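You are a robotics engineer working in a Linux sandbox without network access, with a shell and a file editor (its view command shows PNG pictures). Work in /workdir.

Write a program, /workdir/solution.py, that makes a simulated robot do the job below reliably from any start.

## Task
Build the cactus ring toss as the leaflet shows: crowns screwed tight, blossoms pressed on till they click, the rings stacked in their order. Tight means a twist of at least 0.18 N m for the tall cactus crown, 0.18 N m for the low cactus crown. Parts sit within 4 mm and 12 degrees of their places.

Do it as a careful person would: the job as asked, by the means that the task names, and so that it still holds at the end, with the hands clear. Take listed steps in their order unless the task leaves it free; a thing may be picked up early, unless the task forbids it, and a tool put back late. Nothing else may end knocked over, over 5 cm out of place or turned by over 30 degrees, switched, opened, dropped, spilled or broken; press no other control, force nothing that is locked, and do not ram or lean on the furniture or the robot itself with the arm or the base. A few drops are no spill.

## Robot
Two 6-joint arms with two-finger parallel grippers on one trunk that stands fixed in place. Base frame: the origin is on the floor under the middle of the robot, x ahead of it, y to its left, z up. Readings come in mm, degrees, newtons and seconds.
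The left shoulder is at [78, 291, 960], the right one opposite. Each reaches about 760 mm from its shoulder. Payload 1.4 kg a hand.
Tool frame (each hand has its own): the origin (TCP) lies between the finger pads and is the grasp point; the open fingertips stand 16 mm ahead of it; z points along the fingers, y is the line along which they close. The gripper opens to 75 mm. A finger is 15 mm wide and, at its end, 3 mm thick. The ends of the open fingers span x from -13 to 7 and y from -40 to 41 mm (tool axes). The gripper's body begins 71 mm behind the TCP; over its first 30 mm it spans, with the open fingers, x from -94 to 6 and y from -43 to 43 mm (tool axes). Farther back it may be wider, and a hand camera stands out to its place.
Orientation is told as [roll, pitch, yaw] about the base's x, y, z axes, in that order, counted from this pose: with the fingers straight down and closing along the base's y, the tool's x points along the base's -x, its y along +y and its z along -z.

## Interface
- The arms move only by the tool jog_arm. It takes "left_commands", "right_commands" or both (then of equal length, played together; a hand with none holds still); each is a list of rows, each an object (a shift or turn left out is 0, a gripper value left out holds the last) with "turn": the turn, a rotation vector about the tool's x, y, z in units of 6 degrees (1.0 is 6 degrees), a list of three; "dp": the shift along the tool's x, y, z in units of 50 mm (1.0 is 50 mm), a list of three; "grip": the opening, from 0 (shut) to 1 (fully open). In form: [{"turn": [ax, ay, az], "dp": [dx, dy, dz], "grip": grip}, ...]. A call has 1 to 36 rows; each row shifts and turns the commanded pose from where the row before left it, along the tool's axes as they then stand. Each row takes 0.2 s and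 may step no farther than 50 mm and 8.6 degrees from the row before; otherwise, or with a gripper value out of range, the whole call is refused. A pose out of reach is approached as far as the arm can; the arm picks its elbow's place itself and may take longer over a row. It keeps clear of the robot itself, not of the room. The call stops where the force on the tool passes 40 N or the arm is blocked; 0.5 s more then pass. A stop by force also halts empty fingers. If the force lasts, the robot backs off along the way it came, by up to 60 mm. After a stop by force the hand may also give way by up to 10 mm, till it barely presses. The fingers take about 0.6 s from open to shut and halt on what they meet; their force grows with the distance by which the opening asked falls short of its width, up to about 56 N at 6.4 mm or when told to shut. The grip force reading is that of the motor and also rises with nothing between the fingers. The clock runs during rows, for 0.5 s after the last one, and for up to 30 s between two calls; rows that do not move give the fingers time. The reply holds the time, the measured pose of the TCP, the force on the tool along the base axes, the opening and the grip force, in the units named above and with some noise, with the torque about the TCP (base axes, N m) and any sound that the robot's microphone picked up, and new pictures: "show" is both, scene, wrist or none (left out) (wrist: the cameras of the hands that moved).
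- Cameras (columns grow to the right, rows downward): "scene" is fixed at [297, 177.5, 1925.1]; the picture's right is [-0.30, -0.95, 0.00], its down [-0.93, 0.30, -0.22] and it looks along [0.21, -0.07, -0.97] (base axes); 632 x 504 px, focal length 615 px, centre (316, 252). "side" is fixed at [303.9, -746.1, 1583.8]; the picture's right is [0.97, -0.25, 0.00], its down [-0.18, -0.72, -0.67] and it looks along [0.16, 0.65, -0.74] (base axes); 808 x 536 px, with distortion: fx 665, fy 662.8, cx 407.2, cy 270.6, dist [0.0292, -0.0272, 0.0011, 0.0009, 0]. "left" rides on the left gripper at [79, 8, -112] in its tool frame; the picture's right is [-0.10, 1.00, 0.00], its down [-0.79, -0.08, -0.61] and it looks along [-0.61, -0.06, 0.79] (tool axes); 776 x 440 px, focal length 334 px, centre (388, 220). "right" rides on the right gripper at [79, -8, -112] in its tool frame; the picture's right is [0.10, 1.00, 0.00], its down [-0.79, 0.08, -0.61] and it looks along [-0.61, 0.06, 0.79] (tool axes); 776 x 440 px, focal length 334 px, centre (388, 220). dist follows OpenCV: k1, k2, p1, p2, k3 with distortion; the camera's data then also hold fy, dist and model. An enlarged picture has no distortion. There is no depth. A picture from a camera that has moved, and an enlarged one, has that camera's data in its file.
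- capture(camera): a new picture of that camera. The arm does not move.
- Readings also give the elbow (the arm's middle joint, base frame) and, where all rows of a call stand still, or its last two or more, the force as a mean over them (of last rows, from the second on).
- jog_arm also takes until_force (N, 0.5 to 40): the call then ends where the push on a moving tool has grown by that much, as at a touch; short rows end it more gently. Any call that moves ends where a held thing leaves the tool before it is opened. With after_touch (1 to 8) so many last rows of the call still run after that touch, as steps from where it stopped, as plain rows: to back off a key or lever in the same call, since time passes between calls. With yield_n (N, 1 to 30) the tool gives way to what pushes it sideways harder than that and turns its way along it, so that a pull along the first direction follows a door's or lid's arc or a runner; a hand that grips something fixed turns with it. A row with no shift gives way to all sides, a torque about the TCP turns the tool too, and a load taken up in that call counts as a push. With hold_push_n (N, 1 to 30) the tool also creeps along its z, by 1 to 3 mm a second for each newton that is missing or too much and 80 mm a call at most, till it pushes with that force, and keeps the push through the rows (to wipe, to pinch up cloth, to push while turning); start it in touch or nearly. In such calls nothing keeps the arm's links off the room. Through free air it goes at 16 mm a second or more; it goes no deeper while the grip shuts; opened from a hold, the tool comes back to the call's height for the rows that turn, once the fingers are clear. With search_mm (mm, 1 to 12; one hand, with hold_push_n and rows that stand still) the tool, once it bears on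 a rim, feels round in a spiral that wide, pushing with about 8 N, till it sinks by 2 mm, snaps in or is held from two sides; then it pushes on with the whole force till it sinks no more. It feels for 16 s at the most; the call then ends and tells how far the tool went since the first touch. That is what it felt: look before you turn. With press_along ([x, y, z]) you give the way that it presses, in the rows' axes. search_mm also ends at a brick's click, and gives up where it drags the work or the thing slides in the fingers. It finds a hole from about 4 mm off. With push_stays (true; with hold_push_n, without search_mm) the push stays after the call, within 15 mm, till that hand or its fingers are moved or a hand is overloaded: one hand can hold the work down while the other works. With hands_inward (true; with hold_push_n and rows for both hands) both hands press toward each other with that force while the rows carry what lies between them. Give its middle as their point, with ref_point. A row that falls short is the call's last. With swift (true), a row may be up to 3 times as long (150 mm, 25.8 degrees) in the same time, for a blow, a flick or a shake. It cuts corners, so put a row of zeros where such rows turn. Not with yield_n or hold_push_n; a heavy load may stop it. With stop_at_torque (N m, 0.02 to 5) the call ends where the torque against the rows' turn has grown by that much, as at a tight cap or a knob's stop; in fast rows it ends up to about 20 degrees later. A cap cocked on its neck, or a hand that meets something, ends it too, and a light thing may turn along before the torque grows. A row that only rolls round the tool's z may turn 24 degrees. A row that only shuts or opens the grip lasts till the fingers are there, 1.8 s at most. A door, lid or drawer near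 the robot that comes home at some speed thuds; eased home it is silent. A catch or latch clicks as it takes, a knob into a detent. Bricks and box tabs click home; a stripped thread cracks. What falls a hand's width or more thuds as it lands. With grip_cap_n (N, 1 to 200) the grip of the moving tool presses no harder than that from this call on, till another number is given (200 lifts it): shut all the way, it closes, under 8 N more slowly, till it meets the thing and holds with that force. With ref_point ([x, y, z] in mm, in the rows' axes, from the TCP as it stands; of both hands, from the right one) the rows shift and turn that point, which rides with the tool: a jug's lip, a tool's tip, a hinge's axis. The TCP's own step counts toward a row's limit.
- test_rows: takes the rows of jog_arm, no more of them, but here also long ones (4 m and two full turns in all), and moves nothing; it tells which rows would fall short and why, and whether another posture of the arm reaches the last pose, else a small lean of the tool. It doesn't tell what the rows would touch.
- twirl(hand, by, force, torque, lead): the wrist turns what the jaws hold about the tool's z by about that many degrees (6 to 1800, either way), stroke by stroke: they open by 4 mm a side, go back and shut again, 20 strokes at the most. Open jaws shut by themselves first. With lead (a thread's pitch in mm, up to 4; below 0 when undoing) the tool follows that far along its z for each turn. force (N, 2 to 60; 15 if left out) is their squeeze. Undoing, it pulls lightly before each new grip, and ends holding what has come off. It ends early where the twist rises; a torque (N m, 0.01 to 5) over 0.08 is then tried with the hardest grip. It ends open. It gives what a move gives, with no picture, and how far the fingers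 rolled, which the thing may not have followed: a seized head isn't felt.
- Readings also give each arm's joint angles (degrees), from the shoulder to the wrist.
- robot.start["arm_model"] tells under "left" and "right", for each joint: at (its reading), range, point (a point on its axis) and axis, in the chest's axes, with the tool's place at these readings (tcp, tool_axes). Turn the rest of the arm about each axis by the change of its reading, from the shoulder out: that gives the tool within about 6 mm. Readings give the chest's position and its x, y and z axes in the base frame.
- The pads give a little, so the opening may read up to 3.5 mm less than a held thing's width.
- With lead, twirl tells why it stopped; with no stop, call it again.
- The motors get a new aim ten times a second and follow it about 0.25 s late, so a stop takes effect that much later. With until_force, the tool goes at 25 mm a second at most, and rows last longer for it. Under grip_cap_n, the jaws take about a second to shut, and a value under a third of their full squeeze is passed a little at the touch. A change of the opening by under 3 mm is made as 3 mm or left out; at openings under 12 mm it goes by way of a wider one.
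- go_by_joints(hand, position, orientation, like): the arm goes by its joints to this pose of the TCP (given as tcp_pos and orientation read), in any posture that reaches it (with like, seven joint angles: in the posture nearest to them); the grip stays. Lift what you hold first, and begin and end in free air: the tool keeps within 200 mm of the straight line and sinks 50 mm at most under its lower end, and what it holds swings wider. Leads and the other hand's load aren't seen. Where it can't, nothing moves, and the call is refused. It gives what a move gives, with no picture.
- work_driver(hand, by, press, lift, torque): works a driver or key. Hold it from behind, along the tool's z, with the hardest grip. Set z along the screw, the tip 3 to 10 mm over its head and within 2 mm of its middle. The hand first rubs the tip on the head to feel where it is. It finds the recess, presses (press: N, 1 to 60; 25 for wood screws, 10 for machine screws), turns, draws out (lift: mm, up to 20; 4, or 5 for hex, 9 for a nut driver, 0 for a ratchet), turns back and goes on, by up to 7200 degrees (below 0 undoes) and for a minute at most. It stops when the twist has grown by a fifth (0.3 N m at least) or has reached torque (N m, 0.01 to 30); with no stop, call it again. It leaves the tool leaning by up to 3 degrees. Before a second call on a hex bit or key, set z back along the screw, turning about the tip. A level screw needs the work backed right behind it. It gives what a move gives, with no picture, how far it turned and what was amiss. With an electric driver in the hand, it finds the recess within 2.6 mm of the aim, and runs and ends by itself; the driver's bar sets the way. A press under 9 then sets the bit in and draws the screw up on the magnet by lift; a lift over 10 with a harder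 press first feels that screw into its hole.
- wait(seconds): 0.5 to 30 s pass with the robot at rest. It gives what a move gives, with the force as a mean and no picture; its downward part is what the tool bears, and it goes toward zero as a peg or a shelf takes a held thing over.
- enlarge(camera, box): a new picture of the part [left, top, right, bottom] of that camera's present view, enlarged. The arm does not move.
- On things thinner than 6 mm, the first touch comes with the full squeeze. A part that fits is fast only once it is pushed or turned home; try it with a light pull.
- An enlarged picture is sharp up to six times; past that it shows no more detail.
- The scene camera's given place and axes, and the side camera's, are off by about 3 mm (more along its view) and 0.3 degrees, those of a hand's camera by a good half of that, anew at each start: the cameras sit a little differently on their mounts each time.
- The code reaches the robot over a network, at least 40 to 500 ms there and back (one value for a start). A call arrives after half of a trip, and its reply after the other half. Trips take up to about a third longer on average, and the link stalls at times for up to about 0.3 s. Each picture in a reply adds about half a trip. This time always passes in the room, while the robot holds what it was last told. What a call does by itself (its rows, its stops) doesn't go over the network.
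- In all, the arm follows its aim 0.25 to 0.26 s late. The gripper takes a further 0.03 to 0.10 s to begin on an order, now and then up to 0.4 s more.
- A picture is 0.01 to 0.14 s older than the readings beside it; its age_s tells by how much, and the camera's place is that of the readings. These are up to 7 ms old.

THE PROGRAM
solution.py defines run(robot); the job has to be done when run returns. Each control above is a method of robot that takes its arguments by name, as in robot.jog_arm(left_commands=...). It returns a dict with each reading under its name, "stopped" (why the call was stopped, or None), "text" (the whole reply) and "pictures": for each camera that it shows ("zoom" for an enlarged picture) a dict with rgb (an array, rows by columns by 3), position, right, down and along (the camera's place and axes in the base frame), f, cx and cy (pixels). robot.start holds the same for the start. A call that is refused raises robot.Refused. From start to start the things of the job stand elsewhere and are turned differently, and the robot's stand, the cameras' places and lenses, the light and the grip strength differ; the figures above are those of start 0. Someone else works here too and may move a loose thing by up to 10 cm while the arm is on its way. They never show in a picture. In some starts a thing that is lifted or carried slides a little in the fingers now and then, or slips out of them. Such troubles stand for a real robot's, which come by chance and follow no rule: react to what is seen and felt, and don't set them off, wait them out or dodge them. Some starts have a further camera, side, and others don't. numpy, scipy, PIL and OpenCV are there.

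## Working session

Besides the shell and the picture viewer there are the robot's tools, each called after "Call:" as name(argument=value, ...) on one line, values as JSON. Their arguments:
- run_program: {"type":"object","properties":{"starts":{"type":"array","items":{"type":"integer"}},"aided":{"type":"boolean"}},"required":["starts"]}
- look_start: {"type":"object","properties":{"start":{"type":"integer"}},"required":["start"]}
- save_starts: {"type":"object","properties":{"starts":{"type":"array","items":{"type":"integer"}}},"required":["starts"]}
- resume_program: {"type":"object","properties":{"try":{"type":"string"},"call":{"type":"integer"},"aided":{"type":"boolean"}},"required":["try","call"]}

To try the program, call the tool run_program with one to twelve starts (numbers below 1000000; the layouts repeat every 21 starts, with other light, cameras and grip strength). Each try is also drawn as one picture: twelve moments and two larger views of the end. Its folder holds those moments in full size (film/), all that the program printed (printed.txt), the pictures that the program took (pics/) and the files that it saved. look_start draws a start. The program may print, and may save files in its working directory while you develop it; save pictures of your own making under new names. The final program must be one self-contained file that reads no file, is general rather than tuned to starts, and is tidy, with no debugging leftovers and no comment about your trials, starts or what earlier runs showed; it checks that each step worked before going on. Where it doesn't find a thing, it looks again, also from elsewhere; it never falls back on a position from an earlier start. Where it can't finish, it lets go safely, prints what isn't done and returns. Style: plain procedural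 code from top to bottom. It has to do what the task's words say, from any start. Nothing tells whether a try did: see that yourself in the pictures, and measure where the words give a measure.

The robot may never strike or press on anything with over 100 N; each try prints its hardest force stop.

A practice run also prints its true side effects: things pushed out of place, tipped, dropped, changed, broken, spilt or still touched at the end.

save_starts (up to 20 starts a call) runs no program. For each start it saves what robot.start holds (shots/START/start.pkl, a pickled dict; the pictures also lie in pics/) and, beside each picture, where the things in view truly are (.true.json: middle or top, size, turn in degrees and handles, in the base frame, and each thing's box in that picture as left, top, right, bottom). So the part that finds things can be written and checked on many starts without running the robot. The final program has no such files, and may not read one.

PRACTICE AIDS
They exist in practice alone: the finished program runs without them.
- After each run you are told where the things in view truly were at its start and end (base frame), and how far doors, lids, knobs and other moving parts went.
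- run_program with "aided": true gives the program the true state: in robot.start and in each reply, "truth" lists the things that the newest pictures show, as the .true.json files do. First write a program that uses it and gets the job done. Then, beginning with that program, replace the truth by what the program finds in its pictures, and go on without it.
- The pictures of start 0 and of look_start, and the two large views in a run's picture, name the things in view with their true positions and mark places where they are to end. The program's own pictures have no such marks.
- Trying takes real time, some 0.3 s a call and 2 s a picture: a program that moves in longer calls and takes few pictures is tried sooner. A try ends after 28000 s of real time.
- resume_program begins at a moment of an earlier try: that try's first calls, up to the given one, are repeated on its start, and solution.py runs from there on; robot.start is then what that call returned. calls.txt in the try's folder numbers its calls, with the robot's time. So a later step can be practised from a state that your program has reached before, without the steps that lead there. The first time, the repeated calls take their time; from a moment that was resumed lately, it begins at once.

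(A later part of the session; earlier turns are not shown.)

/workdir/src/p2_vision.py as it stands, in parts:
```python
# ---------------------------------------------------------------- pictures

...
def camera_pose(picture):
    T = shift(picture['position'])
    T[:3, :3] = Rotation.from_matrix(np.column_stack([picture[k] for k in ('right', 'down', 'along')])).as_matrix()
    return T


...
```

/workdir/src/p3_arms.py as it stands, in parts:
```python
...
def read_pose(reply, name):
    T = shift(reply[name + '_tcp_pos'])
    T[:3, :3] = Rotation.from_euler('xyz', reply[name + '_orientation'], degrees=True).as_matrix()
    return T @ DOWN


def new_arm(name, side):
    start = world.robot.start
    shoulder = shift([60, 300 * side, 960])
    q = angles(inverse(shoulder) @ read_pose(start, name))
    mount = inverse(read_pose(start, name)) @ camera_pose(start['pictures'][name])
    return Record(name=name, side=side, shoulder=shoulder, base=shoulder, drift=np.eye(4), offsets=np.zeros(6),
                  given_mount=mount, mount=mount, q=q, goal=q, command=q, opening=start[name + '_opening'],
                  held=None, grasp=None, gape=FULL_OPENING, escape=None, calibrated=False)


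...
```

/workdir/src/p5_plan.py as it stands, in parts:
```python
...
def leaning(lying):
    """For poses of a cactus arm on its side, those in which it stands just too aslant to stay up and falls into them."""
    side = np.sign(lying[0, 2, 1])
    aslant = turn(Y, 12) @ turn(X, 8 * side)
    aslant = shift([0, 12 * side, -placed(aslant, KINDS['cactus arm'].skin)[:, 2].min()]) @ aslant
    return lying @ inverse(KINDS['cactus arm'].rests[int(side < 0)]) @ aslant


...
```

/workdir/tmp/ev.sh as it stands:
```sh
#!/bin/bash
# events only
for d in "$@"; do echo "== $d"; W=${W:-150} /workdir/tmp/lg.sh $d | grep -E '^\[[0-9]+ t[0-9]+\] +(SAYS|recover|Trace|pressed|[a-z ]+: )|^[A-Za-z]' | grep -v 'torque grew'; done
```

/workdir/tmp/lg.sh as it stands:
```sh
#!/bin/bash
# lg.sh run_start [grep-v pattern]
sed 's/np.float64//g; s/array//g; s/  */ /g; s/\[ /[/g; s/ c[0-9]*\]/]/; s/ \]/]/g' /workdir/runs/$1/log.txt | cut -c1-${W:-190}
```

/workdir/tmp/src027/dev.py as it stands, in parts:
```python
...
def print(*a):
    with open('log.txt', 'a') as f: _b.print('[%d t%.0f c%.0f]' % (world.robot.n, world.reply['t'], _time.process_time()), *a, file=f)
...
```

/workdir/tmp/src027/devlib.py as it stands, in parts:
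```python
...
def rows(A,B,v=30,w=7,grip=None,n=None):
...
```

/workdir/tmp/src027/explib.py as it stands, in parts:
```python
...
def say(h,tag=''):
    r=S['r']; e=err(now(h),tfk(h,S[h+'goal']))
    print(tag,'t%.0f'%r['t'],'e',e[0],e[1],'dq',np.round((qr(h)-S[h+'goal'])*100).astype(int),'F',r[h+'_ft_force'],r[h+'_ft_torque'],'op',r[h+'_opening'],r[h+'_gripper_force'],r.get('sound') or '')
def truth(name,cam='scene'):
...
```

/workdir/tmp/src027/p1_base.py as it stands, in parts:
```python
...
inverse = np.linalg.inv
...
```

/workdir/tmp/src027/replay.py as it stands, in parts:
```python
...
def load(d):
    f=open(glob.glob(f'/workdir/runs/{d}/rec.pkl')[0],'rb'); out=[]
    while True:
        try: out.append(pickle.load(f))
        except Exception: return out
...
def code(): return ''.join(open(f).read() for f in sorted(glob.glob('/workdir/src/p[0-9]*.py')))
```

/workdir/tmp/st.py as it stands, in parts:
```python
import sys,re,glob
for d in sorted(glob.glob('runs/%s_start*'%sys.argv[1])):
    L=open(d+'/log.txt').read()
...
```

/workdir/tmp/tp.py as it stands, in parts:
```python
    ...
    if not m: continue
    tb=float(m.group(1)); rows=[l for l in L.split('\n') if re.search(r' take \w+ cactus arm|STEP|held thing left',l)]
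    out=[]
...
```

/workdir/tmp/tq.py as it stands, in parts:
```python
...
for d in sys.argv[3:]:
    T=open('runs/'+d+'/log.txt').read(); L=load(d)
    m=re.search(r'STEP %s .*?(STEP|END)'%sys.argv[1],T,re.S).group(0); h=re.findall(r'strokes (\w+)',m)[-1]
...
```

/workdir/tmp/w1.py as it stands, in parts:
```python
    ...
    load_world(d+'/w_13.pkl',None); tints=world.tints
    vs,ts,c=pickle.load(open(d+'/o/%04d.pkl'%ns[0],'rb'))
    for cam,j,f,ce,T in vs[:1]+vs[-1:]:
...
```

```bash
cd /workdir; cat > tmp/sl.py <<'E'
import sys,re,glob; sys.path[:0]=['src']; from replay import *
exec(code())
for d in sorted(glob.glob('runs/%s_start*'%sys.argv[1])):
    T=open(d+'/log.txt').read()
    if 'held thing' not in T and len(sys.argv)<3: continue
    L=load(d[5:]); rows=[l for l in T.split('\n') if re.search(r' take |held [0-9]|SAYS.*held thing|fit eyes|sight slip',l)]
    for i,l in enumerate(rows):
        if ' take ' in l and 'cactus arm' in l and i+3<len(rows) and ' held ' in rows[i+2]:
            h=l.split(' take ')[1].split()[0]; n=int(rows[i+1][1:].split()[0]); m=int(rows[i+2][1:].split()[0])
            vs,ts,c=pickle.load(open(d+'/o/%04d.pkl'%n,'rb')); P=ts[0][1]
            eye=vs[-1][4]; mount=inverse(read_pose(L[0][2],h))@camera_pose(L[0][2]['pictures'][h])
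            G=inverse(P)@eye@inverse(mount)@inverse(read_pose(L[n-1][2],h))@read_pose(L[m-1][2],h)
            slip='held thing' in rows[i+3]
            sl=re.search(r'sight slip \[([^\]]*)\]',rows[i+4]) if not slip and i+4<len(rows) else None
            print(d[9:],m,'SLIP' if slip else '    ','tcp',G[:3,3].round(),'z',G[:3,2].round(1),'y',G[:3,1].round(1),'open',L[m-1][2][h+'_opening'],L[m][2][h+'_opening'],'F',L[m][2][h+'_gripper_force'],re.sub(' +',' ',sl.group(1)) if sl else '')
E
python tmp/sl.py 027 | cut -c1-150
```

```text
start63 170      tcp [46.  7. 51.] z [ 0.1 -0.6 -0.8] y [-1.  -0.1  0. ] open 19.4 19.4 F 37.9 -0.6 0.9 -0.9 -0.7 -0.8 -0. 
start63 192      tcp [-1. -1. 18.] z [-0.1 -0.  -1. ] y [ 0.3 -1.   0. ] open 32.5 32.5 F 32.6 -0.6 0.3 -3. -1.1 -6.3 -3.2
start63 213      tcp [52. -5. 46.] z [-0.3  0.6 -0.7] y [-0.9 -0.5 -0. ] open 19.6 19.6 F 32.7 -3. 2.1 -2.1 -2.7 -5.2 -4.6
start63 237      tcp [46. -6. 45.] z [-0.1  0.7 -0.7] y [-1.  -0.1 -0. ] open 19.4 19.4 F 33.4  2.2 -0.2 -0.5 0.7 1.4 -0.2
start63 314      tcp [ 49. -11.  44.] z [0.1 0.8 0.6] y [-1.   0.1 -0. ] open 19.4 19.4 F 32.9  3.4 0.4 2.2 -0.1 -0.4 -0.4
start63 333      tcp [54. -9. 52.] z [-0.   0.6 -0.8] y [ 1. -0. -0.] open 19.4 19.4 F 38.0 -1.1 -0.5 0.6 0.9 -0.3 0.7
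start63 351      tcp [42. -8. 42.] z [0.1 0.9 0.3] y [-1.   0.1  0. ] open 19.6 19.6 F 33.9  1.2 0.5 -1.3 0.5 1.5 -0.3
start63 371      tcp [45. -8. 48.] z [ 0.2  0.6 -0.8] y [ 1.  -0.3  0. ] open 19.4 0.0 F 2.8 
start63 385      tcp [ 47. -11.  48.] z [ 0.1  0.6 -0.8] y [ 1.  -0.1  0. ] open 19.0 19.0 F 37.8 3. 0.2 0. 0.6 0.2 0.3
start63 402      tcp [48. -0. 52.] z [-0.4 -0.4 -0.8] y [ 0.7 -0.7 -0. ] open 19.4 19.4 F 33.7 -3. -3.4 -1.1 1.3 -8.6 3.1
start63 426 SLIP tcp [47. -1. 48.] z [-0.5 -0.5 -0.7] y [ 0.7 -0.7 -0. ] open 19.6 19.6 F 32.2 
start63 442      tcp [45. -6. 44.] z [ 0.1  0.9 -0.3] y [ 1.  -0.1  0. ] open 19.4 19.4 F 32.9 -0.7 0.7 -0.1 1.4 1.3 -0.5
start63 459      tcp [47. -8. 44.] z [0.1 1.  0. ] y [ 1.  -0.1  0. ] open 19.4 19.4 F 34.2 -1.3 0.4 -3.5 0.8 0.1 0.4
start63 477 SLIP tcp [49. -5. 51.] z [ 0.1  0.8 -0.6] y [-1.   0.1 -0. ] open 19.4 19.4 F 37.8 
start67 179      tcp [-8.  6. 13.] z [-0.3 -1.  -0. ] y [ 0. -0.  1.] open 25.5 25.5 F 37.0 -0.6 -0. -2.4 1.1 -1. 1.4
start67 199      tcp [45.  3. 48.] z [ 0.1 -0.9 -0.5] y [ 1.   0.1 -0. ] open 19.6 19.6 F 33.0 -0.3 1. 0.1 -1.4 0.8 1.1
start67 253      tcp [39. -6. 53.] z [0.1 1.  0. ] y [-1.   0.1  0. ] open 19.3 19.3 F 32.2  4.3 -0. 0.9 -0.3 0.1 -0.2
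start67 467      tcp [46.  8. 47.] z [ 0.1 -0.6 -0.8] y [-1.  -0.3  0. ] open 19.3 19.3 F 32.4 -0.4 0.8 0. -0.7 -0.2 -0.9
start67 486      tcp [45.  7. 46.] z [ 0.2 -0.6 -0.7] y [-1.  -0.3  0. ] open 19.3 0.0 F 42.5 
start67 500      tcp [43.  7. 45.] z [ 0.2 -0.6 -0.7] y [-1.  -0.3  0. ] open 19.3 19.3 F 33.0 -2. -0.1 -1.7 -0.2 0.4 0.5
start67 519      tcp [46. -2. 49.] z [ 0.7  0.4 -0.6] y [-0.5  0.9  0. ] open 19.6 19.6 F 32.5 -3.3 0.6 -3.1 -0.2 7.1 0. 
start69 155      tcp [49.  2. 47.] z [-0.5 -0.5 -0.7] y [ 0.7 -0.7 -0. ] open 19.4 19.4 F 37.7  2.4 -0.8 0.4 0.5 1.8 -0.5
start69 201      tcp [46.  9. 43.] z [ 0.1 -1.  -0.1] y [-1.  -0.1 -0. ] open 19.4 19.4 F 37.5 -1.4 0.3 -0.8 -1.4 0.4 -0.4
start69 221      tcp [46.  8. 53.] z [-0.  -0.6 -0.8] y [-1. -0.  0.] open 19.4 19.4 F 37.8 -2.4 0.3 0.5 -0.8 -0.8 -0. 
start69 241      tcp [42. -2. 47.] z [ 0.2  0.6 -0.7] y [-1.   0.2  0. ] open 19.0 0.0 F 0.1 
start69 256      tcp [40.  9. 50.] z [ 0.2 -0.7 -0.7] y [-1.  -0.3  0. ] open 19.4 19.4 F 33.2 -0.8 -0.9 1.9 0.5 0.1 0.9
start69 275      tcp [41. -6. 48.] z [ 0.1  1.  -0.2] y [-1.   0.1 -0. ] open 19.8 19.8 F 32.8  2.6 -0.8 0.5 -0.2 -1.1 -1.4
start69 400      tcp [46. -7. 45.] z [0.1 0.8 0.6] y [-1.   0.1 -0. ] open 19.4 19.4 F 33.1  2. -0.2 -1. -1.2 -1.3 0.9
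start69 419      tcp [47. -7. 50.] z [ 0.1  0.9 -0.3] y [-1.   0.1 -0. ] open 19.8 19.8 F 34.2  0.9 -0.5 1. -1.9 -3.8 -1.5
start82 214      tcp [43. 10. 41.] z [ 0.1 -0.9 -0.3] y [-1.  -0.1 -0. ] open 19.4 19.4 F 36.5 -2.2 -0.6 0.4 -1.3 1.9 0.8
start82 235 SLIP tcp [46. 10. 48.] z [ 0.1 -0.9 -0.3] y [1.  0.1 0. ] open 19.4 19.4 F 36.7 
start82 254      tcp [ 3. -9. 11.] z [-0.5  0.9  0. ] y [ 0.  0. -1.] open 25.5 25.5 F 36.8 -1.2 0.4 -1.2 -2.4 -0.2 -1.9
start82 277      tcp [ 50. -10.  53.] z [-0.   0.6 -0.8] y [1. 0. 0.] open 19.4 19.4 F 36.1  0.9 -1.2 -0.9 1.1 0.1 0.8
start82 298      tcp [ 49. -10.  49.] z [ 0.   0.6 -0.8] y [1. 0. 0.] open 19.4 19.4 F 37.0 -0.1 -1. -0.2 0.8 -0.3 0.6
start82 321      tcp [-1.  2. 19.] z [ 0.2 -0.1 -1. ] y [-0.3 -1.  -0. ] open 32.8 32.8 F 35.4  1.2 -1.3 -3.1 1.8 -5. -0.2
start82 341      tcp [50.  2. 47.] z [ 0.1 -0.9 -0.5] y [1.  0.1 0. ] open 19.4 19.4 F 35.8 -1.6 -0.4 -3.5 1.1 -0.3 1.1
start82 387      tcp [-11.  11.  10.] z [ 0.2 -0.9 -0.2] y [-0.1  0.2 -1. ] open 25.5 25.5 F 36.7 -7.3 -1.3 -8.2 -0.6 -1. 4.7
start82 409      tcp [45.  7. 51.] z [ 0.1 -0.6 -0.8] y [-1.  -0.1  0. ] open 19.4 19.4 F 36.5 -0.3 -0.5 -0. -2. 2.1 2.1
start82 430      tcp [ 48. -10.  48.] z [ 0.1  0.9 -0.3] y [-1.   0.1  0. ] open 19.4 19.4 F 36.6  0.9 -0. 0.1 0. -0.3 0.4
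start82 536      tcp [44.  8. 55.] z [ 0.1 -0.6 -0.8] y [-1.  -0.1 -0. ] open 19.4 19.4 F 36.4 -0.2 0.3 0.9 -1. 0.2 -0.2
start82 557      tcp [ 45. -10.  44.] z [ 0.1  0.8 -0.5] y [-1.   0.1  0. ] open 19.4 19.4 F 37.2  0.6 0.2 -0.4 -0.5 1.1 -0.6
```

Call:
run_program(starts=[83,84,86,87,90,91,94,96,97,98,99,101])

```text
start 83: the program ran to its end; ended at 2586 s after 1251 calls; force stops 0; side effects: none; picture: runs/030_start83/film.png
truly, at the start (base frame, mm): game board middle [564.0, 28.0, 795.0], turned -85.0 degrees; long trunk piece middle [325.0, 217.0, 740.0], turned -93.0 degrees; cactus arm middle [429.0, 154.0, 734.0], turned 16.0 degrees; short trunk piece middle [394.0, 2.0, 731.0], turned 159.0 degrees; cactus arm middle [317.0, 299.0, 734.0], turned -40.0 degrees; long trunk piece middle [441.0, 66.0, 740.0], turned -89.0 degrees; cactus arm middle [641.0, 314.0, 747.0], turned -108.0 degrees; barrel cactus middle [534.0, 424.0, 752.0], turned 96.0 degrees; toss ring middle [349.0, -180.0, 725.0], turned -39.0 degrees; toss ring middle [627.0, -210.0, 725.0], turned -167.0 degrees; toss ring middle [461.0, -405.0, 725.0], turned 19.0 degrees; toss ring middle [604.0, -425.0, 725.0], turned 144.0 degrees; tall cactus crown middle [338.0, 131.0, 737.0], turned -172.0 degrees; cactus blossom middle [533.0, -305.0, 727.0], turned -164.0 degrees; low cactus crown middle [440.0, -139.0, 737.0], turned 149.0 degrees; cactus blossom middle [332.0, -24.0, 727.0], turned 157.0 degrees
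truly, at the end (base frame, mm): game board middle [563.0, 31.0, 795.0], turned -84.0 degrees; long trunk piece middle [565.0, 16.0, 764.0], turned -174.0 degrees; cactus arm middle [553.0, 115.0, 863.0], turned -88.0 degrees; short trunk piece middle [553.0, 135.0, 821.0], turned -176.0 degrees; cactus arm middle [551.0, 156.0, 815.0], turned 94.0 degrees; long trunk piece middle [553.0, 136.0, 764.0], turned -85.0 degrees; cactus arm middle [566.0, -4.0, 815.0], turned -87.0 degrees; barrel cactus middle [576.0, -99.0, 776.0], turned 71.0 degrees; toss ring middle [575.0, -99.0, 749.0], turned -48.0 degrees; toss ring middle [575.0, -99.0, 760.0], turned -162.0 degrees; toss ring middle [576.0, -99.0, 771.0], turned 33.0 degrees; toss ring middle [578.0, -99.0, 782.0], turned 178.0 degrees; tall cactus crown middle [552.0, 135.0, 890.0], turned 138.0 degrees; cactus blossom middle [552.0, 135.0, 923.0], turned -109.0 degrees; low cactus crown middle [565.0, 16.0, 830.0], turned 168.0 degrees; cactus blossom middle [565.0, 16.0, 851.0], turned -161.0 degrees
0 1 2 3 4 5 6 7 8 9 10 11 12 13!! 14

start 84: the program ran to its end; ended at 3092 s after 1601 calls; force stops 0; side effects: none; picture: runs/030_start84/film.png
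truly, at the start (base frame, mm): game board middle [676.0, 37.0, 795.0], turned 90.0 degrees; long trunk piece middle [446.0, 243.0, 740.0], turned -173.0 degrees; cactus arm middle [799.0, 462.0, 734.0], turned -84.0 degrees; short trunk piece middle [491.0, 64.0, 731.0], turned 107.0 degrees; cactus arm middle [491.0, 256.0, 734.0], turned -90.0 degrees; long trunk piece middle [539.0, -124.0, 740.0], turned 43.0 degrees; cactus arm middle [794.0, 346.0, 734.0], turned -89.0 degrees; barrel cactus middle [463.0, 326.0, 752.0], turned -50.0 degrees; toss ring middle [560.0, -292.0, 725.0], turned 24.0 degrees; toss ring middle [455.0, -96.0, 725.0], turned -5.0 degrees; toss ring middle [654.0, -247.0, 725.0], turned -5.0 degrees; toss ring middle [713.0, -388.0, 725.0], turned -103.0 degrees; tall cactus crown middle [415.0, 74.0, 737.0], turned -10.0 degrees; cactus blossom middle [454.0, -364.0, 727.0], turned -98.0 degrees; low cactus crown middle [558.0, -7.0, 737.0], turned 43.0 degrees; cactus blossom middle [419.0, -233.0, 727.0], turned -99.0 degrees
truly, at the end (base frame, mm): game board middle [633.0, 47.0, 795.0], turned 96.0 degrees; long trunk piece middle [632.0, 62.0, 764.0], turned -173.0 degrees; cactus arm middle [643.0, -37.0, 863.0], turned 93.0 degrees; short trunk piece middle [644.0, -57.0, 821.0], turned 94.0 degrees; cactus arm middle [646.0, -78.0, 815.0], turned -85.0 degrees; long trunk piece middle [644.0, -58.0, 764.0], turned 3.0 degrees; cactus arm middle [630.0, 82.0, 815.0], turned 94.0 degrees; barrel cactus middle [619.0, 176.0, 776.0], turned -58.0 degrees; toss ring middle [619.0, 177.0, 749.0], turned 106.0 degrees; toss ring middle [618.0, 176.0, 760.0], turned 47.0 degrees; toss ring middle [618.0, 176.0, 771.0], turned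 19.0 degrees; toss ring middle [619.0, 176.0, 782.0], turned -51.0 degrees; tall cactus crown middle [644.0, -58.0, 890.0], turned 124.0 degrees; cactus blossom middle [644.0, -58.0, 923.0], turned -51.0 degrees; low cactus crown middle [632.0, 62.0, 830.0], turned 164.0 degrees; cactus blossom middle [632.0, 62.0, 851.0], turned -61.0 degrees
0 1 2 3 4 5! 6 7 8 9 10 11 12 13! 14

start 86: the program ran to its end; ended at 2451 s after 1262 calls; force stops 0; side effects: none; picture: runs/030_start86/film.png
truly, at the start (base frame, mm): game board middle [609.0, -27.0, 795.0], turned -89.0 degrees; long trunk piece middle [445.0, 108.0, 740.0], turned -91.0 degrees; cactus arm middle [699.0, 270.0, 734.0], turned -100.0 degrees; short trunk piece middle [458.0, -192.0, 731.0], turned -168.0 degrees; cactus arm middle [624.0, 325.0, 760.0], turned 115.0 degrees; long trunk piece middle [434.0, -449.0, 740.0], turned -33.0 degrees; cactus arm middle [448.0, -7.0, 734.0], turned -14.0 degrees; barrel cactus middle [382.0, 209.0, 752.0], turned 34.0 degrees; toss ring middle [383.0, -221.0, 725.0], turned 113.0 degrees; toss ring middle [468.0, -321.0, 725.0], turned -92.0 degrees; toss ring middle [648.0, -259.0, 725.0], turned -77.0 degrees; toss ring middle [541.0, -457.0, 725.0], turned -135.0 degrees; tall cactus crown middle [441.0, -82.0, 737.0], turned -32.0 degrees; cactus blossom middle [382.0, 74.0, 727.0], turned -44.0 degrees; low cactus crown middle [371.0, -306.0, 737.0], turned -125.0 degrees; cactus blossom middle [378.0, 277.0, 727.0], turned 107.0 degrees
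truly, at the end (base frame, mm): game board middle [590.0, -23.0, 795.0], turned -95.0 degrees; long trunk piece middle [599.0, 82.0, 764.0], turned -95.0 degrees; cactus arm middle [597.0, 61.0, 863.0], turned -97.0 degrees; short trunk piece middle [599.0, 81.0, 821.0], turned -95.0 degrees; cactus arm middle [601.0, 102.0, 815.0], turned 85.0 degrees; long trunk piece middle [589.0, -38.0, 764.0], turned -4.0 degrees; cactus arm middle [588.0, -58.0, 815.0], turned -96.0 degrees; barrel cactus middle [580.0, -153.0, 776.0], turned -15.0 degrees; toss ring middle [578.0, -153.0, 749.0], turned 123.0 degrees; toss ring middle [579.0, -152.0, 760.0], turned 23.0 degrees; toss ring middle [579.0, -152.0, 771.0], turned -66.0 degrees; toss ring middle [580.0, -153.0, 782.0], turned -20.0 degrees; tall cactus crown middle [599.0, 82.0, 890.0], turned 150.0 degrees; cactus blossom middle [599.0, 82.0, 923.0], turned -19.0 degrees; low cactus crown middle [589.0, -38.0, 830.0], turned 114.0 degrees; cactus blossom middle [589.0, -38.0, 851.0], turned 74.0 degrees
0 1 2 3 4 5! 6 7 8! 9 10 11 12 13 14

start 87: the program ran to its end; ended at 2419 s after 1066 calls; force stops 0; side effects: none; picture: runs/030_start87/film.png
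truly, at the start (base frame, mm): game board middle [613.0, 40.0, 795.0], turned -96.0 degrees; long trunk piece middle [457.0, 105.0, 740.0], turned 102.0 degrees; cactus arm middle [665.0, 290.0, 746.0], turned 71.0 degrees; short trunk piece middle [476.0, -75.0, 731.0], turned -152.0 degrees; cactus arm middle [321.0, 281.0, 734.0], turned 49.0 degrees; long trunk piece middle [361.0, 38.0, 740.0], turned 152.0 degrees; cactus arm middle [723.0, 348.0, 746.0], turned -67.0 degrees; barrel cactus middle [378.0, 114.0, 752.0], turned -114.0 degrees; toss ring middle [431.0, -315.0, 725.0], turned -17.0 degrees; toss ring middle [550.0, -263.0, 725.0], turned 159.0 degrees; toss ring middle [469.0, -152.0, 725.0], turned -69.0 degrees; toss ring middle [653.0, -404.0, 725.0], turned 85.0 degrees; tall cactus crown middle [374.0, -162.0, 737.0], turned -36.0 degrees; cactus blossom middle [353.0, -43.0, 727.0], turned -129.0 degrees; low cactus crown middle [459.0, 34.0, 737.0], turned -18.0 degrees; cactus blossom middle [481.0, 187.0, 727.0], turned 92.0 degrees
truly, at the end (base frame, mm): game board middle [606.0, 50.0, 795.0], turned -95.0 degrees; long trunk piece middle [615.0, 154.0, 764.0], turned 84.0 degrees; cactus arm middle [617.0, 175.0, 815.0], turned 84.0 degrees; short trunk piece middle [616.0, 155.0, 821.0], turned -95.0 degrees; cactus arm middle [602.0, 15.0, 815.0], turned -97.0 degrees; long trunk piece middle [605.0, 35.0, 764.0], turned 87.0 degrees; cactus arm middle [613.0, 135.0, 863.0], turned -98.0 degrees; barrel cactus middle [594.0, -79.0, 776.0], turned -148.0 degrees; toss ring middle [595.0, -78.0, 749.0], turned 65.0 degrees; toss ring middle [594.0, -79.0, 760.0], turned -133.0 degrees; toss ring middle [593.0, -79.0, 771.0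], turned -73.0 degrees; toss ring middle [593.0, -80.0, 782.0], turned 137.0 degrees; tall cactus crown middle [616.0, 155.0, 890.0], turned -131.0 degrees; cactus blossom middle [616.0, 155.0, 923.0], turned -94.0 degrees; low cactus crown middle [605.0, 35.0, 830.0], turned 144.0 degrees; cactus blossom middle [605.0, 35.0, 851.0], turned 87.0 degrees
0 1 2 3 4 5 6 7 8 9 10 11 12 13 14

start 90: the program ran to its end; ended at 2406 s after 1232 calls; force stops 0; side effects: none; picture: runs/030_start90/film.png
truly, at the start (base frame, mm): game board middle [582.0, 58.0, 795.0], turned -90.0 degrees; long trunk piece middle [436.0, 235.0, 740.0], turned -156.0 degrees; cactus arm middle [311.0, 471.0, 734.0], turned -95.0 degrees; short trunk piece middle [417.0, -16.0, 731.0], turned -159.0 degrees; cactus arm middle [334.0, 176.0, 750.0], turned -170.0 degrees; long trunk piece middle [516.0, -160.0, 740.0], turned -97.0 degrees; cactus arm middle [782.0, 414.0, 734.0], turned -37.0 degrees; barrel cactus middle [347.0, 271.0, 752.0], turned -45.0 degrees; toss ring middle [495.0, -279.0, 725.0], turned -83.0 degrees; toss ring middle [382.0, -326.0, 725.0], turned -73.0 degrees; toss ring middle [400.0, -130.0, 725.0], turned 40.0 degrees; toss ring middle [703.0, -247.0, 725.0], turned 77.0 degrees; tall cactus crown middle [453.0, 160.0, 737.0], turned -150.0 degrees; cactus blossom middle [407.0, 82.0, 727.0], turned 112.0 degrees; low cactus crown middle [590.0, -215.0, 737.0], turned -38.0 degrees; cactus blossom middle [444.0, -206.0, 727.0], turned 70.0 degrees
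truly, at the end (base frame, mm): game board middle [571.0, 67.0, 795.0], turned -90.0 degrees; long trunk piece middle [571.0, 172.0, 764.0], turned -180.0 degrees; cactus arm middle [571.0, 31.0, 815.0], turned -93.0 degrees; cactus arm middle [572.0, 193.0, 815.0], turned 89.0 degrees; long trunk piece middle [572.0, 52.0, 764.0], turned -90.0 degrees; cactus arm middle [570.0, 151.0, 863.0], turned -93.0 degrees; barrel cactus middle [571.0, -63.0, 776.0], turned -77.0 degrees; toss ring middle [570.0, -64.0, 749.0], turned -54.0 degrees; toss ring middle [572.0, -64.0, 760.0], turned 32.0 degrees; toss ring middle [570.0, -63.0, 771.0], turned 69.0 degrees; toss ring middle [570.0, -64.0, 782.0], turned 106.0 degrees; tall cactus crown middle [571.0, 172.0, 890.0], turned 167.0 degrees; cactus blossom middle [571.0, 172.0, 923.0], turned 129.0 degrees; low cactus crown middle [571.0, 52.0, 830.0], turned 128.0 degrees; cactus blossom middle [571.0, 52.0, 851.0], turned 100.0 degrees
0 1 2 3 4 5 6 7 8 9 10 11 12 13 14

start 91: the program ran to its end; ended at 2217 s after 1155 calls; force stops 0; side effects: none; picture: runs/030_start91/film.png
truly, at the start (base frame, mm): game board middle [521.0, 98.0, 795.0], turned -92.0 degrees; long trunk piece middle [417.0, 161.0, 740.0], turned -1.0 degrees; cactus arm middle [390.0, 369.0, 758.0], turned 33.0 degrees; short trunk piece middle [552.0, -138.0, 731.0], turned 47.0 degrees; cactus arm middle [231.0, 438.0, 734.0], turned -56.0 degrees; long trunk piece middle [293.0, -102.0, 740.0], turned -107.0 degrees; cactus arm middle [634.0, 384.0, 734.0], turned -74.0 degrees; barrel cactus middle [283.0, 111.0, 752.0], turned -59.0 degrees; toss ring middle [495.0, -395.0, 725.0], turned 131.0 degrees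; toss ring middle [325.0, -283.0, 725.0], turned -177.0 degrees; toss ring middle [678.0, -238.0, 725.0], turned 77.0 degrees; toss ring middle [382.0, -176.0, 725.0], turned 70.0 degrees; tall cactus crown middle [321.0, 5.0, 737.0], turned 5.0 degrees; cactus blossom middle [346.0, 195.0, 727.0], turned 53.0 degrees; low cactus crown middle [284.0, 177.0, 737.0], turned -106.0 degrees; cactus blossom middle [338.0, 293.0, 727.0], turned -36.0 degrees
truly, at the end (base frame, mm): game board middle [520.0, 97.0, 795.0], turned -92.0 degrees; long trunk piece middle [524.0, 202.0, 764.0], turned -3.0 degrees; cactus arm middle [525.0, 222.0, 815.0], turned 87.0 degrees; short trunk piece middle [524.0, 202.0, 821.0], turned 86.0 degrees; cactus arm middle [522.0, 181.0, 863.0], turned -95.0 degrees; long trunk piece middle [519.0, 82.0, 764.0], turned -93.0 degrees; cactus arm middle [516.0, 61.0, 815.0], turned -98.0 degrees; barrel cactus middle [515.0, -33.0, 776.0], turned -91.0 degrees; toss ring middle [516.0, -32.0, 749.0], turned -171.0 degrees; toss ring middle [515.0, -31.0, 760.0], turned -75.0 degrees; toss ring middle [515.0, -32.0, 771.0], turned 121.0 degrees; toss ring middle [514.0, -32.0, 782.0], turned 109.0 degrees; tall cactus crown middle [524.0, 202.0, 890.0], turned 177.0 degrees; cactus blossom middle [524.0, 202.0, 923.0], turned 70.0 degrees; low cactus crown middle [519.0, 82.0, 830.0], turned 129.0 degrees; cactus blossom middle [519.0, 82.0, 851.0], turned -66.0 degrees
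0 1 2 3 4 5 6 7 8 9 10 11 12 13 14

start 94: the program ran to its end; ended at 2562 s after 1209 calls; force stops 0; side effects: none; picture: runs/030_start94/film.png
truly, at the start (base frame, mm): game board middle [533.0, 18.0, 795.0], turned -90.0 degrees; long trunk piece middle [374.0, -28.0, 740.0], turned 89.0 degrees; cactus arm middle [622.0, 298.0, 734.0], turned 77.0 degrees; short trunk piece middle [296.0, 269.0, 731.0], turned 91.0 degrees; cactus arm middle [475.0, 273.0, 763.0], turned -90.0 degrees; long trunk piece middle [245.0, -268.0, 740.0], turned 5.0 degrees; cactus arm middle [424.0, 467.0, 734.0], turned -19.0 degrees; barrel cactus middle [553.0, 391.0, 752.0], turned 159.0 degrees; toss ring middle [493.0, -228.0, 725.0], turned -171.0 degrees; toss ring middle [367.0, -256.0, 725.0], turned -29.0 degrees; toss ring middle [555.0, -415.0, 725.0], turned -94.0 degrees; toss ring middle [375.0, -355.0, 725.0], turned -56.0 degrees; tall cactus crown middle [360.0, -170.0, 737.0], turned 84.0 degrees; cactus blossom middle [393.0, 160.0, 727.0], turned -103.0 degrees; low cactus crown middle [260.0, -19.0, 737.0], turned -104.0 degrees; cactus blossom middle [430.0, 48.0, 727.0], turned -98.0 degrees
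truly, at the end (base frame, mm): game board middle [517.0, 21.0, 795.0], turned -82.0 degrees; long trunk piece middle [502.0, 125.0, 764.0], turned 100.0 degrees; cactus arm middle [622.0, 298.0, 734.0], turned 77.0 degrees; short trunk piece middle [502.0, 125.0, 821.0], turned 97.0 degrees; cactus arm middle [499.0, 145.0, 815.0], turned 98.0 degrees; long trunk piece middle [245.0, -268.0, 740.0], turned 5.0 degrees; cactus arm middle [504.0, 104.0, 863.0], turned -85.0 degrees; barrel cactus middle [536.0, -108.0, 776.0], turned 107.0 degrees; toss ring middle [535.0, -109.0, 749.0], turned -147.0 degrees; toss ring middle [538.0, -108.0, 760.0], turned -121.0 degrees; toss ring middle [535.0, -109.0, 771.0], turned -76.0 degrees; toss ring middle [536.0, -108.0, 782.0], turned -63.0 degrees; tall cactus crown middle [502.0, 125.0, 890.0], turned 164.0 degrees; cactus blossom middle [502.0, 125.0, 923.0], turned -93.0 degrees; low cactus crown middle [260.0, -19.0, 737.0], turned -104.0 degrees; cactus blossom middle [430.0, 48.0, 727.0], turned -98.0 degrees
0 1FAIL!!!!!!!!!!!! 2 4 5 6!! 8 10 11 12 13 14

start 96: the program ran to its end; ended at 2478 s after 1199 calls; force stops 0; side effects: none; picture: runs/030_start96/film.png
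truly, at the start (base frame, mm): game board middle [513.0, 50.0, 795.0], turned -86.0 degrees; long trunk piece middle [264.0, 85.0, 740.0], turned 81.0 degrees; cactus arm middle [482.0, 489.0, 734.0], turned -28.0 degrees; short trunk piece middle [355.0, 251.0, 731.0], turned -35.0 degrees; cactus arm middle [566.0, 358.0, 763.0], turned -91.0 degrees; long trunk piece middle [273.0, -345.0, 740.0], turned 120.0 degrees; cactus arm middle [724.0, 362.0, 734.0], turned -130.0 degrees; barrel cactus middle [339.0, 131.0, 752.0], turned 76.0 degrees; toss ring middle [424.0, -439.0, 725.0], turned -37.0 degrees; toss ring middle [262.0, -97.0, 725.0], turned 70.0 degrees; toss ring middle [299.0, -200.0, 725.0], turned -30.0 degrees; toss ring middle [591.0, -316.0, 725.0], turned 143.0 degrees; tall cactus crown middle [279.0, 245.0, 737.0], turned 13.0 degrees; cactus blossom middle [335.0, 14.0, 727.0], turned 170.0 degrees; low cactus crown middle [332.0, -87.0, 737.0], turned 178.0 degrees; cactus blossom middle [401.0, 100.0, 727.0], turned 164.0 degrees
truly, at the end (base frame, mm): game board middle [508.0, 62.0, 795.0], turned -88.0 degrees; long trunk piece middle [509.0, 48.0, 764.0], turned 3.0 degrees; cactus arm middle [507.0, 27.0, 815.0], turned -93.0 degrees; short trunk piece middle [503.0, 167.0, 821.0], turned 2.0 degrees; cactus arm middle [502.0, 187.0, 815.0], turned 92.0 degrees; long trunk piece middle [503.0, 167.0, 764.0], turned -179.0 degrees; cactus arm middle [503.0, 147.0, 863.0], turned -91.0 degrees; barrel cactus middle [513.0, -68.0, 776.0], turned 20.0 degrees; toss ring middle [513.0, -69.0, 749.0], turned 27.0 degrees; toss ring middle [515.0, -68.0, 760.0], turned 162.0 degrees; toss ring middle [512.0, -69.0, 771.0], turned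 -61.0 degrees; toss ring middle [513.0, -70.0, 782.0], turned 145.0 degrees; tall cactus crown middle [503.0, 167.0, 890.0], turned 149.0 degrees; cactus blossom middle [503.0, 167.0, 923.0], turned -157.0 degrees; low cactus crown middle [508.0, 47.0, 830.0], turned 168.0 degrees; cactus blossom middle [508.0, 47.0, 851.0], turned 134.0 degrees
0 1 2 3 4 5 6 7 8 9 10! 11 12 13 14

start 97: the program ran to its end; ended at 2328 s after 1270 calls; force stops 0; side effects: none; picture: runs/030_start97/film.png
truly, at the start (base frame, mm): game board middle [566.0, 11.0, 795.0], turned -86.0 degrees; long trunk piece middle [348.0, 288.0, 740.0], turned 175.0 degrees; cactus arm middle [303.0, 391.0, 734.0], turned -130.0 degrees; short trunk piece middle [353.0, 202.0, 731.0], turned 128.0 degrees; cactus arm middle [567.0, 303.0, 746.0], turned -60.0 degrees; long trunk piece middle [498.0, -244.0, 740.0], turned -125.0 degrees; cactus arm middle [722.0, 369.0, 734.0], turned -105.0 degrees; barrel cactus middle [425.0, 200.0, 752.0], turned -2.0 degrees; toss ring middle [456.0, -448.0, 725.0], turned -7.0 degrees; toss ring middle [408.0, -229.0, 725.0], turned -88.0 degrees; toss ring middle [597.0, -236.0, 725.0], turned -58.0 degrees; toss ring middle [542.0, -412.0, 725.0], turned 98.0 degrees; tall cactus crown middle [375.0, 24.0, 737.0], turned -142.0 degrees; cactus blossom middle [314.0, -265.0, 727.0], turned 170.0 degrees; low cactus crown middle [429.0, 130.0, 737.0], turned -156.0 degrees; cactus blossom middle [375.0, -68.0, 727.0], turned -84.0 degrees
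truly, at the end (base frame, mm): game board middle [560.0, 12.0, 795.0], turned -88.0 degrees; long trunk piece middle [560.0, -3.0, 764.0], turned 92.0 degrees; cactus arm middle [556.0, 137.0, 815.0], turned 91.0 degrees; short trunk piece middle [556.0, 116.0, 821.0], turned 180.0 degrees; cactus arm middle [559.0, -24.0, 815.0], turned -94.0 degrees; long trunk piece middle [557.0, 116.0, 764.0], turned -88.0 degrees; cactus arm middle [556.0, 96.0, 863.0], turned -91.0 degrees; barrel cactus middle [564.0, -118.0, 776.0], turned -36.0 degrees; toss ring middle [563.0, -119.0, 749.0], turned 25.0 degrees; toss ring middle [562.0, -118.0, 760.0], turned -42.0 degrees; toss ring middle [562.0, -118.0, 771.0], turned -40.0 degrees; toss ring middle [563.0, -117.0, 782.0], turned 129.0 degrees; tall cactus crown middle [556.0, 117.0, 890.0], turned 132.0 degrees; cactus blossom middle [556.0, 117.0, 923.0], turned -138.0 degrees; low cactus crown middle [560.0, -3.0, 830.0], turned 156.0 degrees; cactus blossom middle [560.0, -3.0, 851.0], turned -65.0 degrees
0 1 2 3 4 5 6 7 8 9 10 11 12 13 14

start 98: the program ran to its end; ended at 2744 s after 1293 calls; force stops 0; side effects: none; picture: runs/030_start98/film.png
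truly, at the start (base frame, mm): game board middle [489.0, -130.0, 795.0], turned -87.0 degrees; long trunk piece middle [302.0, -41.0, 740.0], turned 67.0 degrees; cactus arm middle [210.0, 134.0, 734.0], turned 70.0 degrees; short trunk piece middle [271.0, -123.0, 731.0], turned 108.0 degrees; cactus arm middle [384.0, 116.0, 739.0], turned 77.0 degrees; long trunk piece middle [354.0, -144.0, 740.0], turned 10.0 degrees; cactus arm middle [286.0, 224.0, 734.0], turned -83.0 degrees; barrel cactus middle [681.0, 108.0, 752.0], turned -159.0 degrees; toss ring middle [415.0, -498.0, 725.0], turned 41.0 degrees; toss ring middle [338.0, -269.0, 725.0], turned -84.0 degrees; toss ring middle [503.0, -397.0, 725.0], turned -14.0 degrees; toss ring middle [335.0, -401.0, 725.0], turned -142.0 degrees; tall cactus crown middle [253.0, 40.0, 737.0], turned -9.0 degrees; cactus blossom middle [579.0, -405.0, 727.0], turned 6.0 degrees; low cactus crown middle [364.0, 31.0, 737.0], turned -140.0 degrees; cactus blossom middle [413.0, -386.0, 727.0], turned -175.0 degrees
truly, at the end (base frame, mm): game board middle [478.0, -140.0, 795.0], turned -87.0 degrees; long trunk piece middle [478.0, -155.0, 764.0], turned 3.0 degrees; cactus arm middle [472.0, -56.0, 863.0], turned -90.0 degrees; short trunk piece middle [471.0, -36.0, 821.0], turned 92.0 degrees; cactus arm middle [479.0, -176.0, 815.0], turned -89.0 degrees; long trunk piece middle [471.0, -35.0, 764.0], turned 2.0 degrees; cactus arm middle [470.0, -15.0, 815.0], turned 93.0 degrees; barrel cactus middle [485.0, -270.0, 776.0], turned 128.0 degrees; toss ring middle [484.0, -269.0, 749.0], turned 15.0 degrees; toss ring middle [484.0, -269.0, 760.0], turned -140.0 degrees; toss ring middle [484.0, -269.0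, 771.0], turned 20.0 degrees; toss ring middle [484.0, -269.0, 782.0], turned -79.0 degrees; tall cactus crown middle [472.0, -35.0, 890.0], turned 164.0 degrees; cactus blossom middle [472.0, -35.0, 923.0], turned 54.0 degrees; low cactus crown middle [479.0, -155.0, 830.0], turned 142.0 degrees; cactus blossom middle [479.0, -155.0, 851.0], turned -142.0 degrees
0 1 2 3 4! 5 6 7 8 9 10 11 12 13 14

start 99: the program ran to its end; ended at 5940 s after 2350 calls; force stops 1, the hardest at 40 N; side effects: none; picture: runs/030_start99/film.png
truly, at the start (base frame, mm): game board middle [555.0, 30.0, 795.0], turned -90.0 degrees; long trunk piece middle [386.0, 46.0, 740.0], turned -73.0 degrees; cactus arm middle [259.0, 307.0, 734.0], turned -59.0 degrees; short trunk piece middle [326.0, 134.0, 731.0], turned 24.0 degrees; cactus arm middle [407.0, 258.0, 748.0], turned 178.0 degrees; long trunk piece middle [744.0, -301.0, 740.0], turned -153.0 degrees; cactus arm middle [409.0, 199.0, 745.0], turned 19.0 degrees; barrel cactus middle [363.0, 322.0, 752.0], turned -7.0 degrees; toss ring middle [569.0, -217.0, 725.0], turned -93.0 degrees; toss ring middle [349.0, -44.0, 725.0], turned -86.0 degrees; toss ring middle [432.0, -381.0, 725.0], turned 54.0 degrees; toss ring middle [580.0, -378.0, 725.0], turned -28.0 degrees; tall cactus crown middle [431.0, -80.0, 737.0], turned 36.0 degrees; cactus blossom middle [362.0, -150.0, 727.0], turned 28.0 degrees; low cactus crown middle [446.0, -230.0, 737.0], turned -90.0 degrees; cactus blossom middle [352.0, -238.0, 727.0], turned -32.0 degrees
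truly, at the end (base frame, mm): game board middle [548.0, 40.0, 795.0], turned -89.0 degrees; long trunk piece middle [547.0, 144.0, 764.0], turned -89.0 degrees; cactus arm middle [259.0, 307.0, 734.0], turned -59.0 degrees; short trunk piece middle [389.0, 68.0, 737.0], turned -128.0 degrees; cactus arm middle [547.0, 166.0, 815.0], turned 91.0 degrees; long trunk piece middle [549.0, 25.0, 764.0], turned -90.0 degrees; cactus arm middle [549.0, 4.0, 815.0], turned -90.0 degrees; barrel cactus middle [550.0, -91.0, 776.0], turned -57.0 degrees; toss ring middle [549.0, -91.0, 749.0], turned -94.0 degrees; toss ring middle [549.0, -91.0, 760.0], turned -104.0 degrees; toss ring middle [549.0, -91.0, 771.0], turned 85.0 degrees; toss ring middle [549.0, -91.0, 782.0], turned -29.0 degrees; tall cactus crown middle [431.0, -80.0, 737.0], turned 36.0 degrees; cactus blossom middle [360.0, -151.0, 727.0], turned 33.0 degrees; low cactus crown middle [549.0, 25.0, 830.0], turned 113.0 degrees; cactus blossom middle [374.0, -268.0, 727.0], turned -32.0 degrees
0 1!!!!!! 2 3! 4FAIL!!!!!!!!!!!! 7 9FAIL!!!!!!!!!!!! 10 11 12 13 14

start 101: the program ran to its end; ended at 2288 s after 1176 calls; force stops 0; side effects: none; picture: runs/030_start101/film.png
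truly, at the start (base frame, mm): game board middle [579.0, -85.0, 795.0], turned -91.0 degrees; long trunk piece middle [392.0, 41.0, 740.0], turned -10.0 degrees; cactus arm middle [433.0, 131.0, 734.0], turned 20.0 degrees; short trunk piece middle [433.0, -362.0, 731.0], turned -72.0 degrees; cactus arm middle [604.0, 126.0, 734.0], turned 176.0 degrees; long trunk piece middle [452.0, 82.0, 740.0], turned -120.0 degrees; cactus arm middle [729.0, 150.0, 734.0], turned -127.0 degrees; barrel cactus middle [364.0, 141.0, 752.0], turned -52.0 degrees; toss ring middle [512.0, -346.0, 725.0], turned -29.0 degrees; toss ring middle [355.0, -225.0, 725.0], turned -6.0 degrees; toss ring middle [690.0, -498.0, 725.0], turned -70.0 degrees; toss ring middle [623.0, -362.0, 725.0], turned 85.0 degrees; tall cactus crown middle [286.0, -327.0, 737.0], turned 42.0 degrees; cactus blossom middle [456.0, -87.0, 727.0], turned -87.0 degrees; low cactus crown middle [372.0, -435.0, 737.0], turned -2.0 degrees; cactus blossom middle [402.0, -27.0, 727.0], turned -88.0 degrees
truly, at the end (base frame, mm): game board middle [572.0, -73.0, 795.0], turned -93.0 degrees; long trunk piece middle [572.0, -88.0, 764.0], turned -2.0 degrees; cactus arm middle [578.0, 52.0, 815.0], turned 86.0 degrees; short trunk piece middle [577.0, 32.0, 821.0], turned -95.0 degrees; cactus arm middle [570.0, -108.0, 815.0], turned -95.0 degrees; long trunk piece middle [577.0, 32.0, 764.0], turned -94.0 degrees; cactus arm middle [575.0, 12.0, 863.0], turned -96.0 degrees; barrel cactus middle [567.0, -203.0, 776.0], turned -99.0 degrees; toss ring middle [568.0, -202.0, 749.0], turned 1.0 degrees; toss ring middle [567.0, -203.0, 760.0], turned 64.0 degrees; toss ring middle [567.0, -203.0, 771.0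], turned -41.0 degrees; toss ring middle [567.0, -203.0, 782.0], turned 98.0 degrees; tall cactus crown middle [577.0, 32.0, 890.0], turned 107.0 degrees; cactus blossom middle [577.0, 32.0, 923.0], turned -74.0 degrees; low cactus crown middle [572.0, -88.0, 830.0], turned 129.0 degrees; cactus blossom middle [572.0, -88.0, 851.0], turned -114.0 degrees
0 1 2 3 4 5 6 7 8 9 10 11 12 13 14
```

```bash
cd /workdir; W=170 tmp/lg.sh 030_start94 | sed -n '/STEP 1 /,/STEP 2 /p' | head -24; W=110 tmp/ev.sh 030_start99 030_start83 030_start84 030_start86 030_start94 030_start96 030_start98 | grep -vE "snap|pressed|SAYS.*held" | uniq -f2 -c | cut -c5-
```

```text
[100 t195] STEP 1 long trunk
[104 t211] survey 1 things 17 board (([532.8, 17.]), (-89.8)) []
[134 t278] long trunk: no long trunk is to be seen
[135 t278] survey 1 things 17 board (([532.9, 17.]), (-89.8)) []
[165 t348] long trunk: no long trunk is to be seen
[166 t348] survey 1 things 17 board (([532.9, 17.]), (-89.8)) []
[196 t419] long trunk: no long trunk is to be seen
[197 t419] survey 1 things 17 board (([532.9, 17.]), (-89.8)) []
[227 t491] long trunk: no long trunk is to be seen
[228 t491] survey 1 things 17 board (([532.9, 16.9]), (-89.8)) []
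[258 t562] long trunk: no long trunk is to be seen
[259 t562] survey 1 things 17 board (([532.9, 17.]), (-89.9)) []
[289 t633] long trunk: no long trunk is to be seen
[290 t633] survey 1 things 17 board (([532.9, 16.9]), (-89.9)) []
[320 t703] long trunk: no long trunk is to be seen
[321 t703] survey 1 things 17 board (([532.9, 17.]), (-89.8)) []
[351 t774] long trunk: no long trunk is to be seen
[352 t774] survey 1 things 17 board (([532.9, 17.]), (-89.8)) []
[382 t845] long trunk: no long trunk is to be seen
[383 t845] survey 1 things 17 board (([532.9, 17.]), (-89.8)) []
[413 t914] long trunk: no long trunk is to be seen
[414 t914] survey 1 things 17 board (([532.8, 17.]), (-89.8)) []
[444 t986] long trunk: no long trunk is to be seen
[445 t986] survey 1 things 17 board (([532.9, 16.9]), (-89.8)) []
  1 == 030_start99
  1 [22 t56] SAYS ["right hand out of reach, approached as far as the arm can: row 8 (row 8: the arm would meet th
  1 [160 t428] long trunk: no long trunk is to be seen
  1 [198 t557] long trunk: the long trunk is not where it was
  1 [290 t791] long trunk: the long trunk does not go on
  2 [310 t843] long trunk: the long trunk is not where it was
  1 [551 t1504] SAYS ['stopped in row 3 (right hand): the force on the tool passed its limit at 40 N (the readings
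  1 [551 t1505] long trunk: stopped in row 3 (right hand): the force on the tool passed its limit at 40 N (the rea
  1 [698 t1850] cactus arm: the cactus arm is not where it was
  5 [831 t2181] short trunk: the short trunk does not go on
  1 [1306 t3392] SAYS ['left hand out of reach, approached as far as the arm can: row 10 (row 10: the arm would me
  3 [1307 t3395] SAYS ['left hand out of reach, approached as far as the arm can: row 1 (row 1: the arm would meet
  1 [1319 t3410] SAYS ['left hand out of reach, approached as far as the arm can: row 2 (row 2: the arm would meet
  1 [1320 t3412] SAYS ['left hand out of reach, approached as far as the arm can: row 10 (row 10: the arm would me
  3 [1321 t3415] SAYS ['left hand out of reach, approached as far as the arm can: row 1 (row 1: the arm would meet
  1 [1327 t3421] short trunk: the short trunk does not go on
  1 [1328 t3421] SAYS ['left hand out of reach, approached as far as the arm can: row 4 (row 4: the arm would meet
  4 [1421 t3676] short trunk: the short trunk does not go on
  1 [1727 t4490] short trunk: the short trunk is not where it was
  1 [1813 t4721] short trunk: the short trunk does not go on
  1 [2069 t5312] SAYS ["right hand out of reach, approached as far as the arm can: row 15 (row 15: the arm would m
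  1 [2070 t5316] yellow blossom: it found no way there; nothing moved
  1 [2079 t5333] SAYS ["right hand out of reach, approached as far as the arm can: row 17 (row 17: the arm would m
  1 [2080 t5339] yellow blossom: it found no way there; nothing moved
  1 [2090 t5353] SAYS ["right hand out of reach, approached as far as the arm can: row 18 (row 18: the arm would m
  1 [2091 t5359] yellow blossom: it found no way there; nothing moved
  1 [2093 t5364] yellow blossom: the right arm did not get where it was sent
  1 [2100 t5375] SAYS ["right hand out of reach, approached as far as the arm can: row 18 (row 18: the arm would m
  1 [2101 t5381] yellow blossom: it found no way there; nothing moved
  1 [2103 t5386] yellow blossom: the right arm did not get where it was sent
  1 [2110 t5396] SAYS ["right hand out of reach, approached as far as the arm can: row 17 (row 17: the arm would m
  1 [2111 t5401] yellow blossom: it found no way there; nothing moved
  1 [2113 t5406] yellow blossom: the right arm did not get where it was sent
  1 [2121 t5417] SAYS ["right hand out of reach, approached as far as the arm can: row 18 (row 18: the arm would m
  1 [2122 t5423] yellow blossom: it found no way there; nothing moved
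  1 [2124 t5428] yellow blossom: the right arm did not get where it was sent
  1 [2131 t5438] SAYS ["right hand out of reach, approached as far as the arm can: row 18 (row 18: the arm would m
  1 [2132 t5444] yellow blossom: it found no way there; nothing moved
  1 [2134 t5449] yellow blossom: the right arm did not get where it was sent
  1 == 030_start83
  2 [1151 t2350] white ring: the white ring is not seen in the fingers as it should be
  1 == 030_start84
  1 [525 t1123] cactus arm: the cactus arm is not where it was
  1 [1491 t2867] white ring: the white ring is not where it was
  1 == 030_start86
  1 [391 t758] cactus arm: a pose is out of reach
  1 [974 t1857] pink blossom: the pink blossom is not where it was
  1 == 030_start94
 12 [134 t278] long trunk: no long trunk is to be seen
  1 [680 t1438] tall crown: the tall crown is not where it was
  1 [766 t1639] tall crown: the tall crown does not go on
  1 == 030_start96
  1 [1014 t2085] barrel: the barrel is not where it was
  1 == 030_start98
  1 [256 t576] SAYS ["right hand out of reach, approached as far as the arm can: row 13 (row 13: the arm would mee
  1 [257 t583] short trunk: the right arm did not get where it was sent
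```

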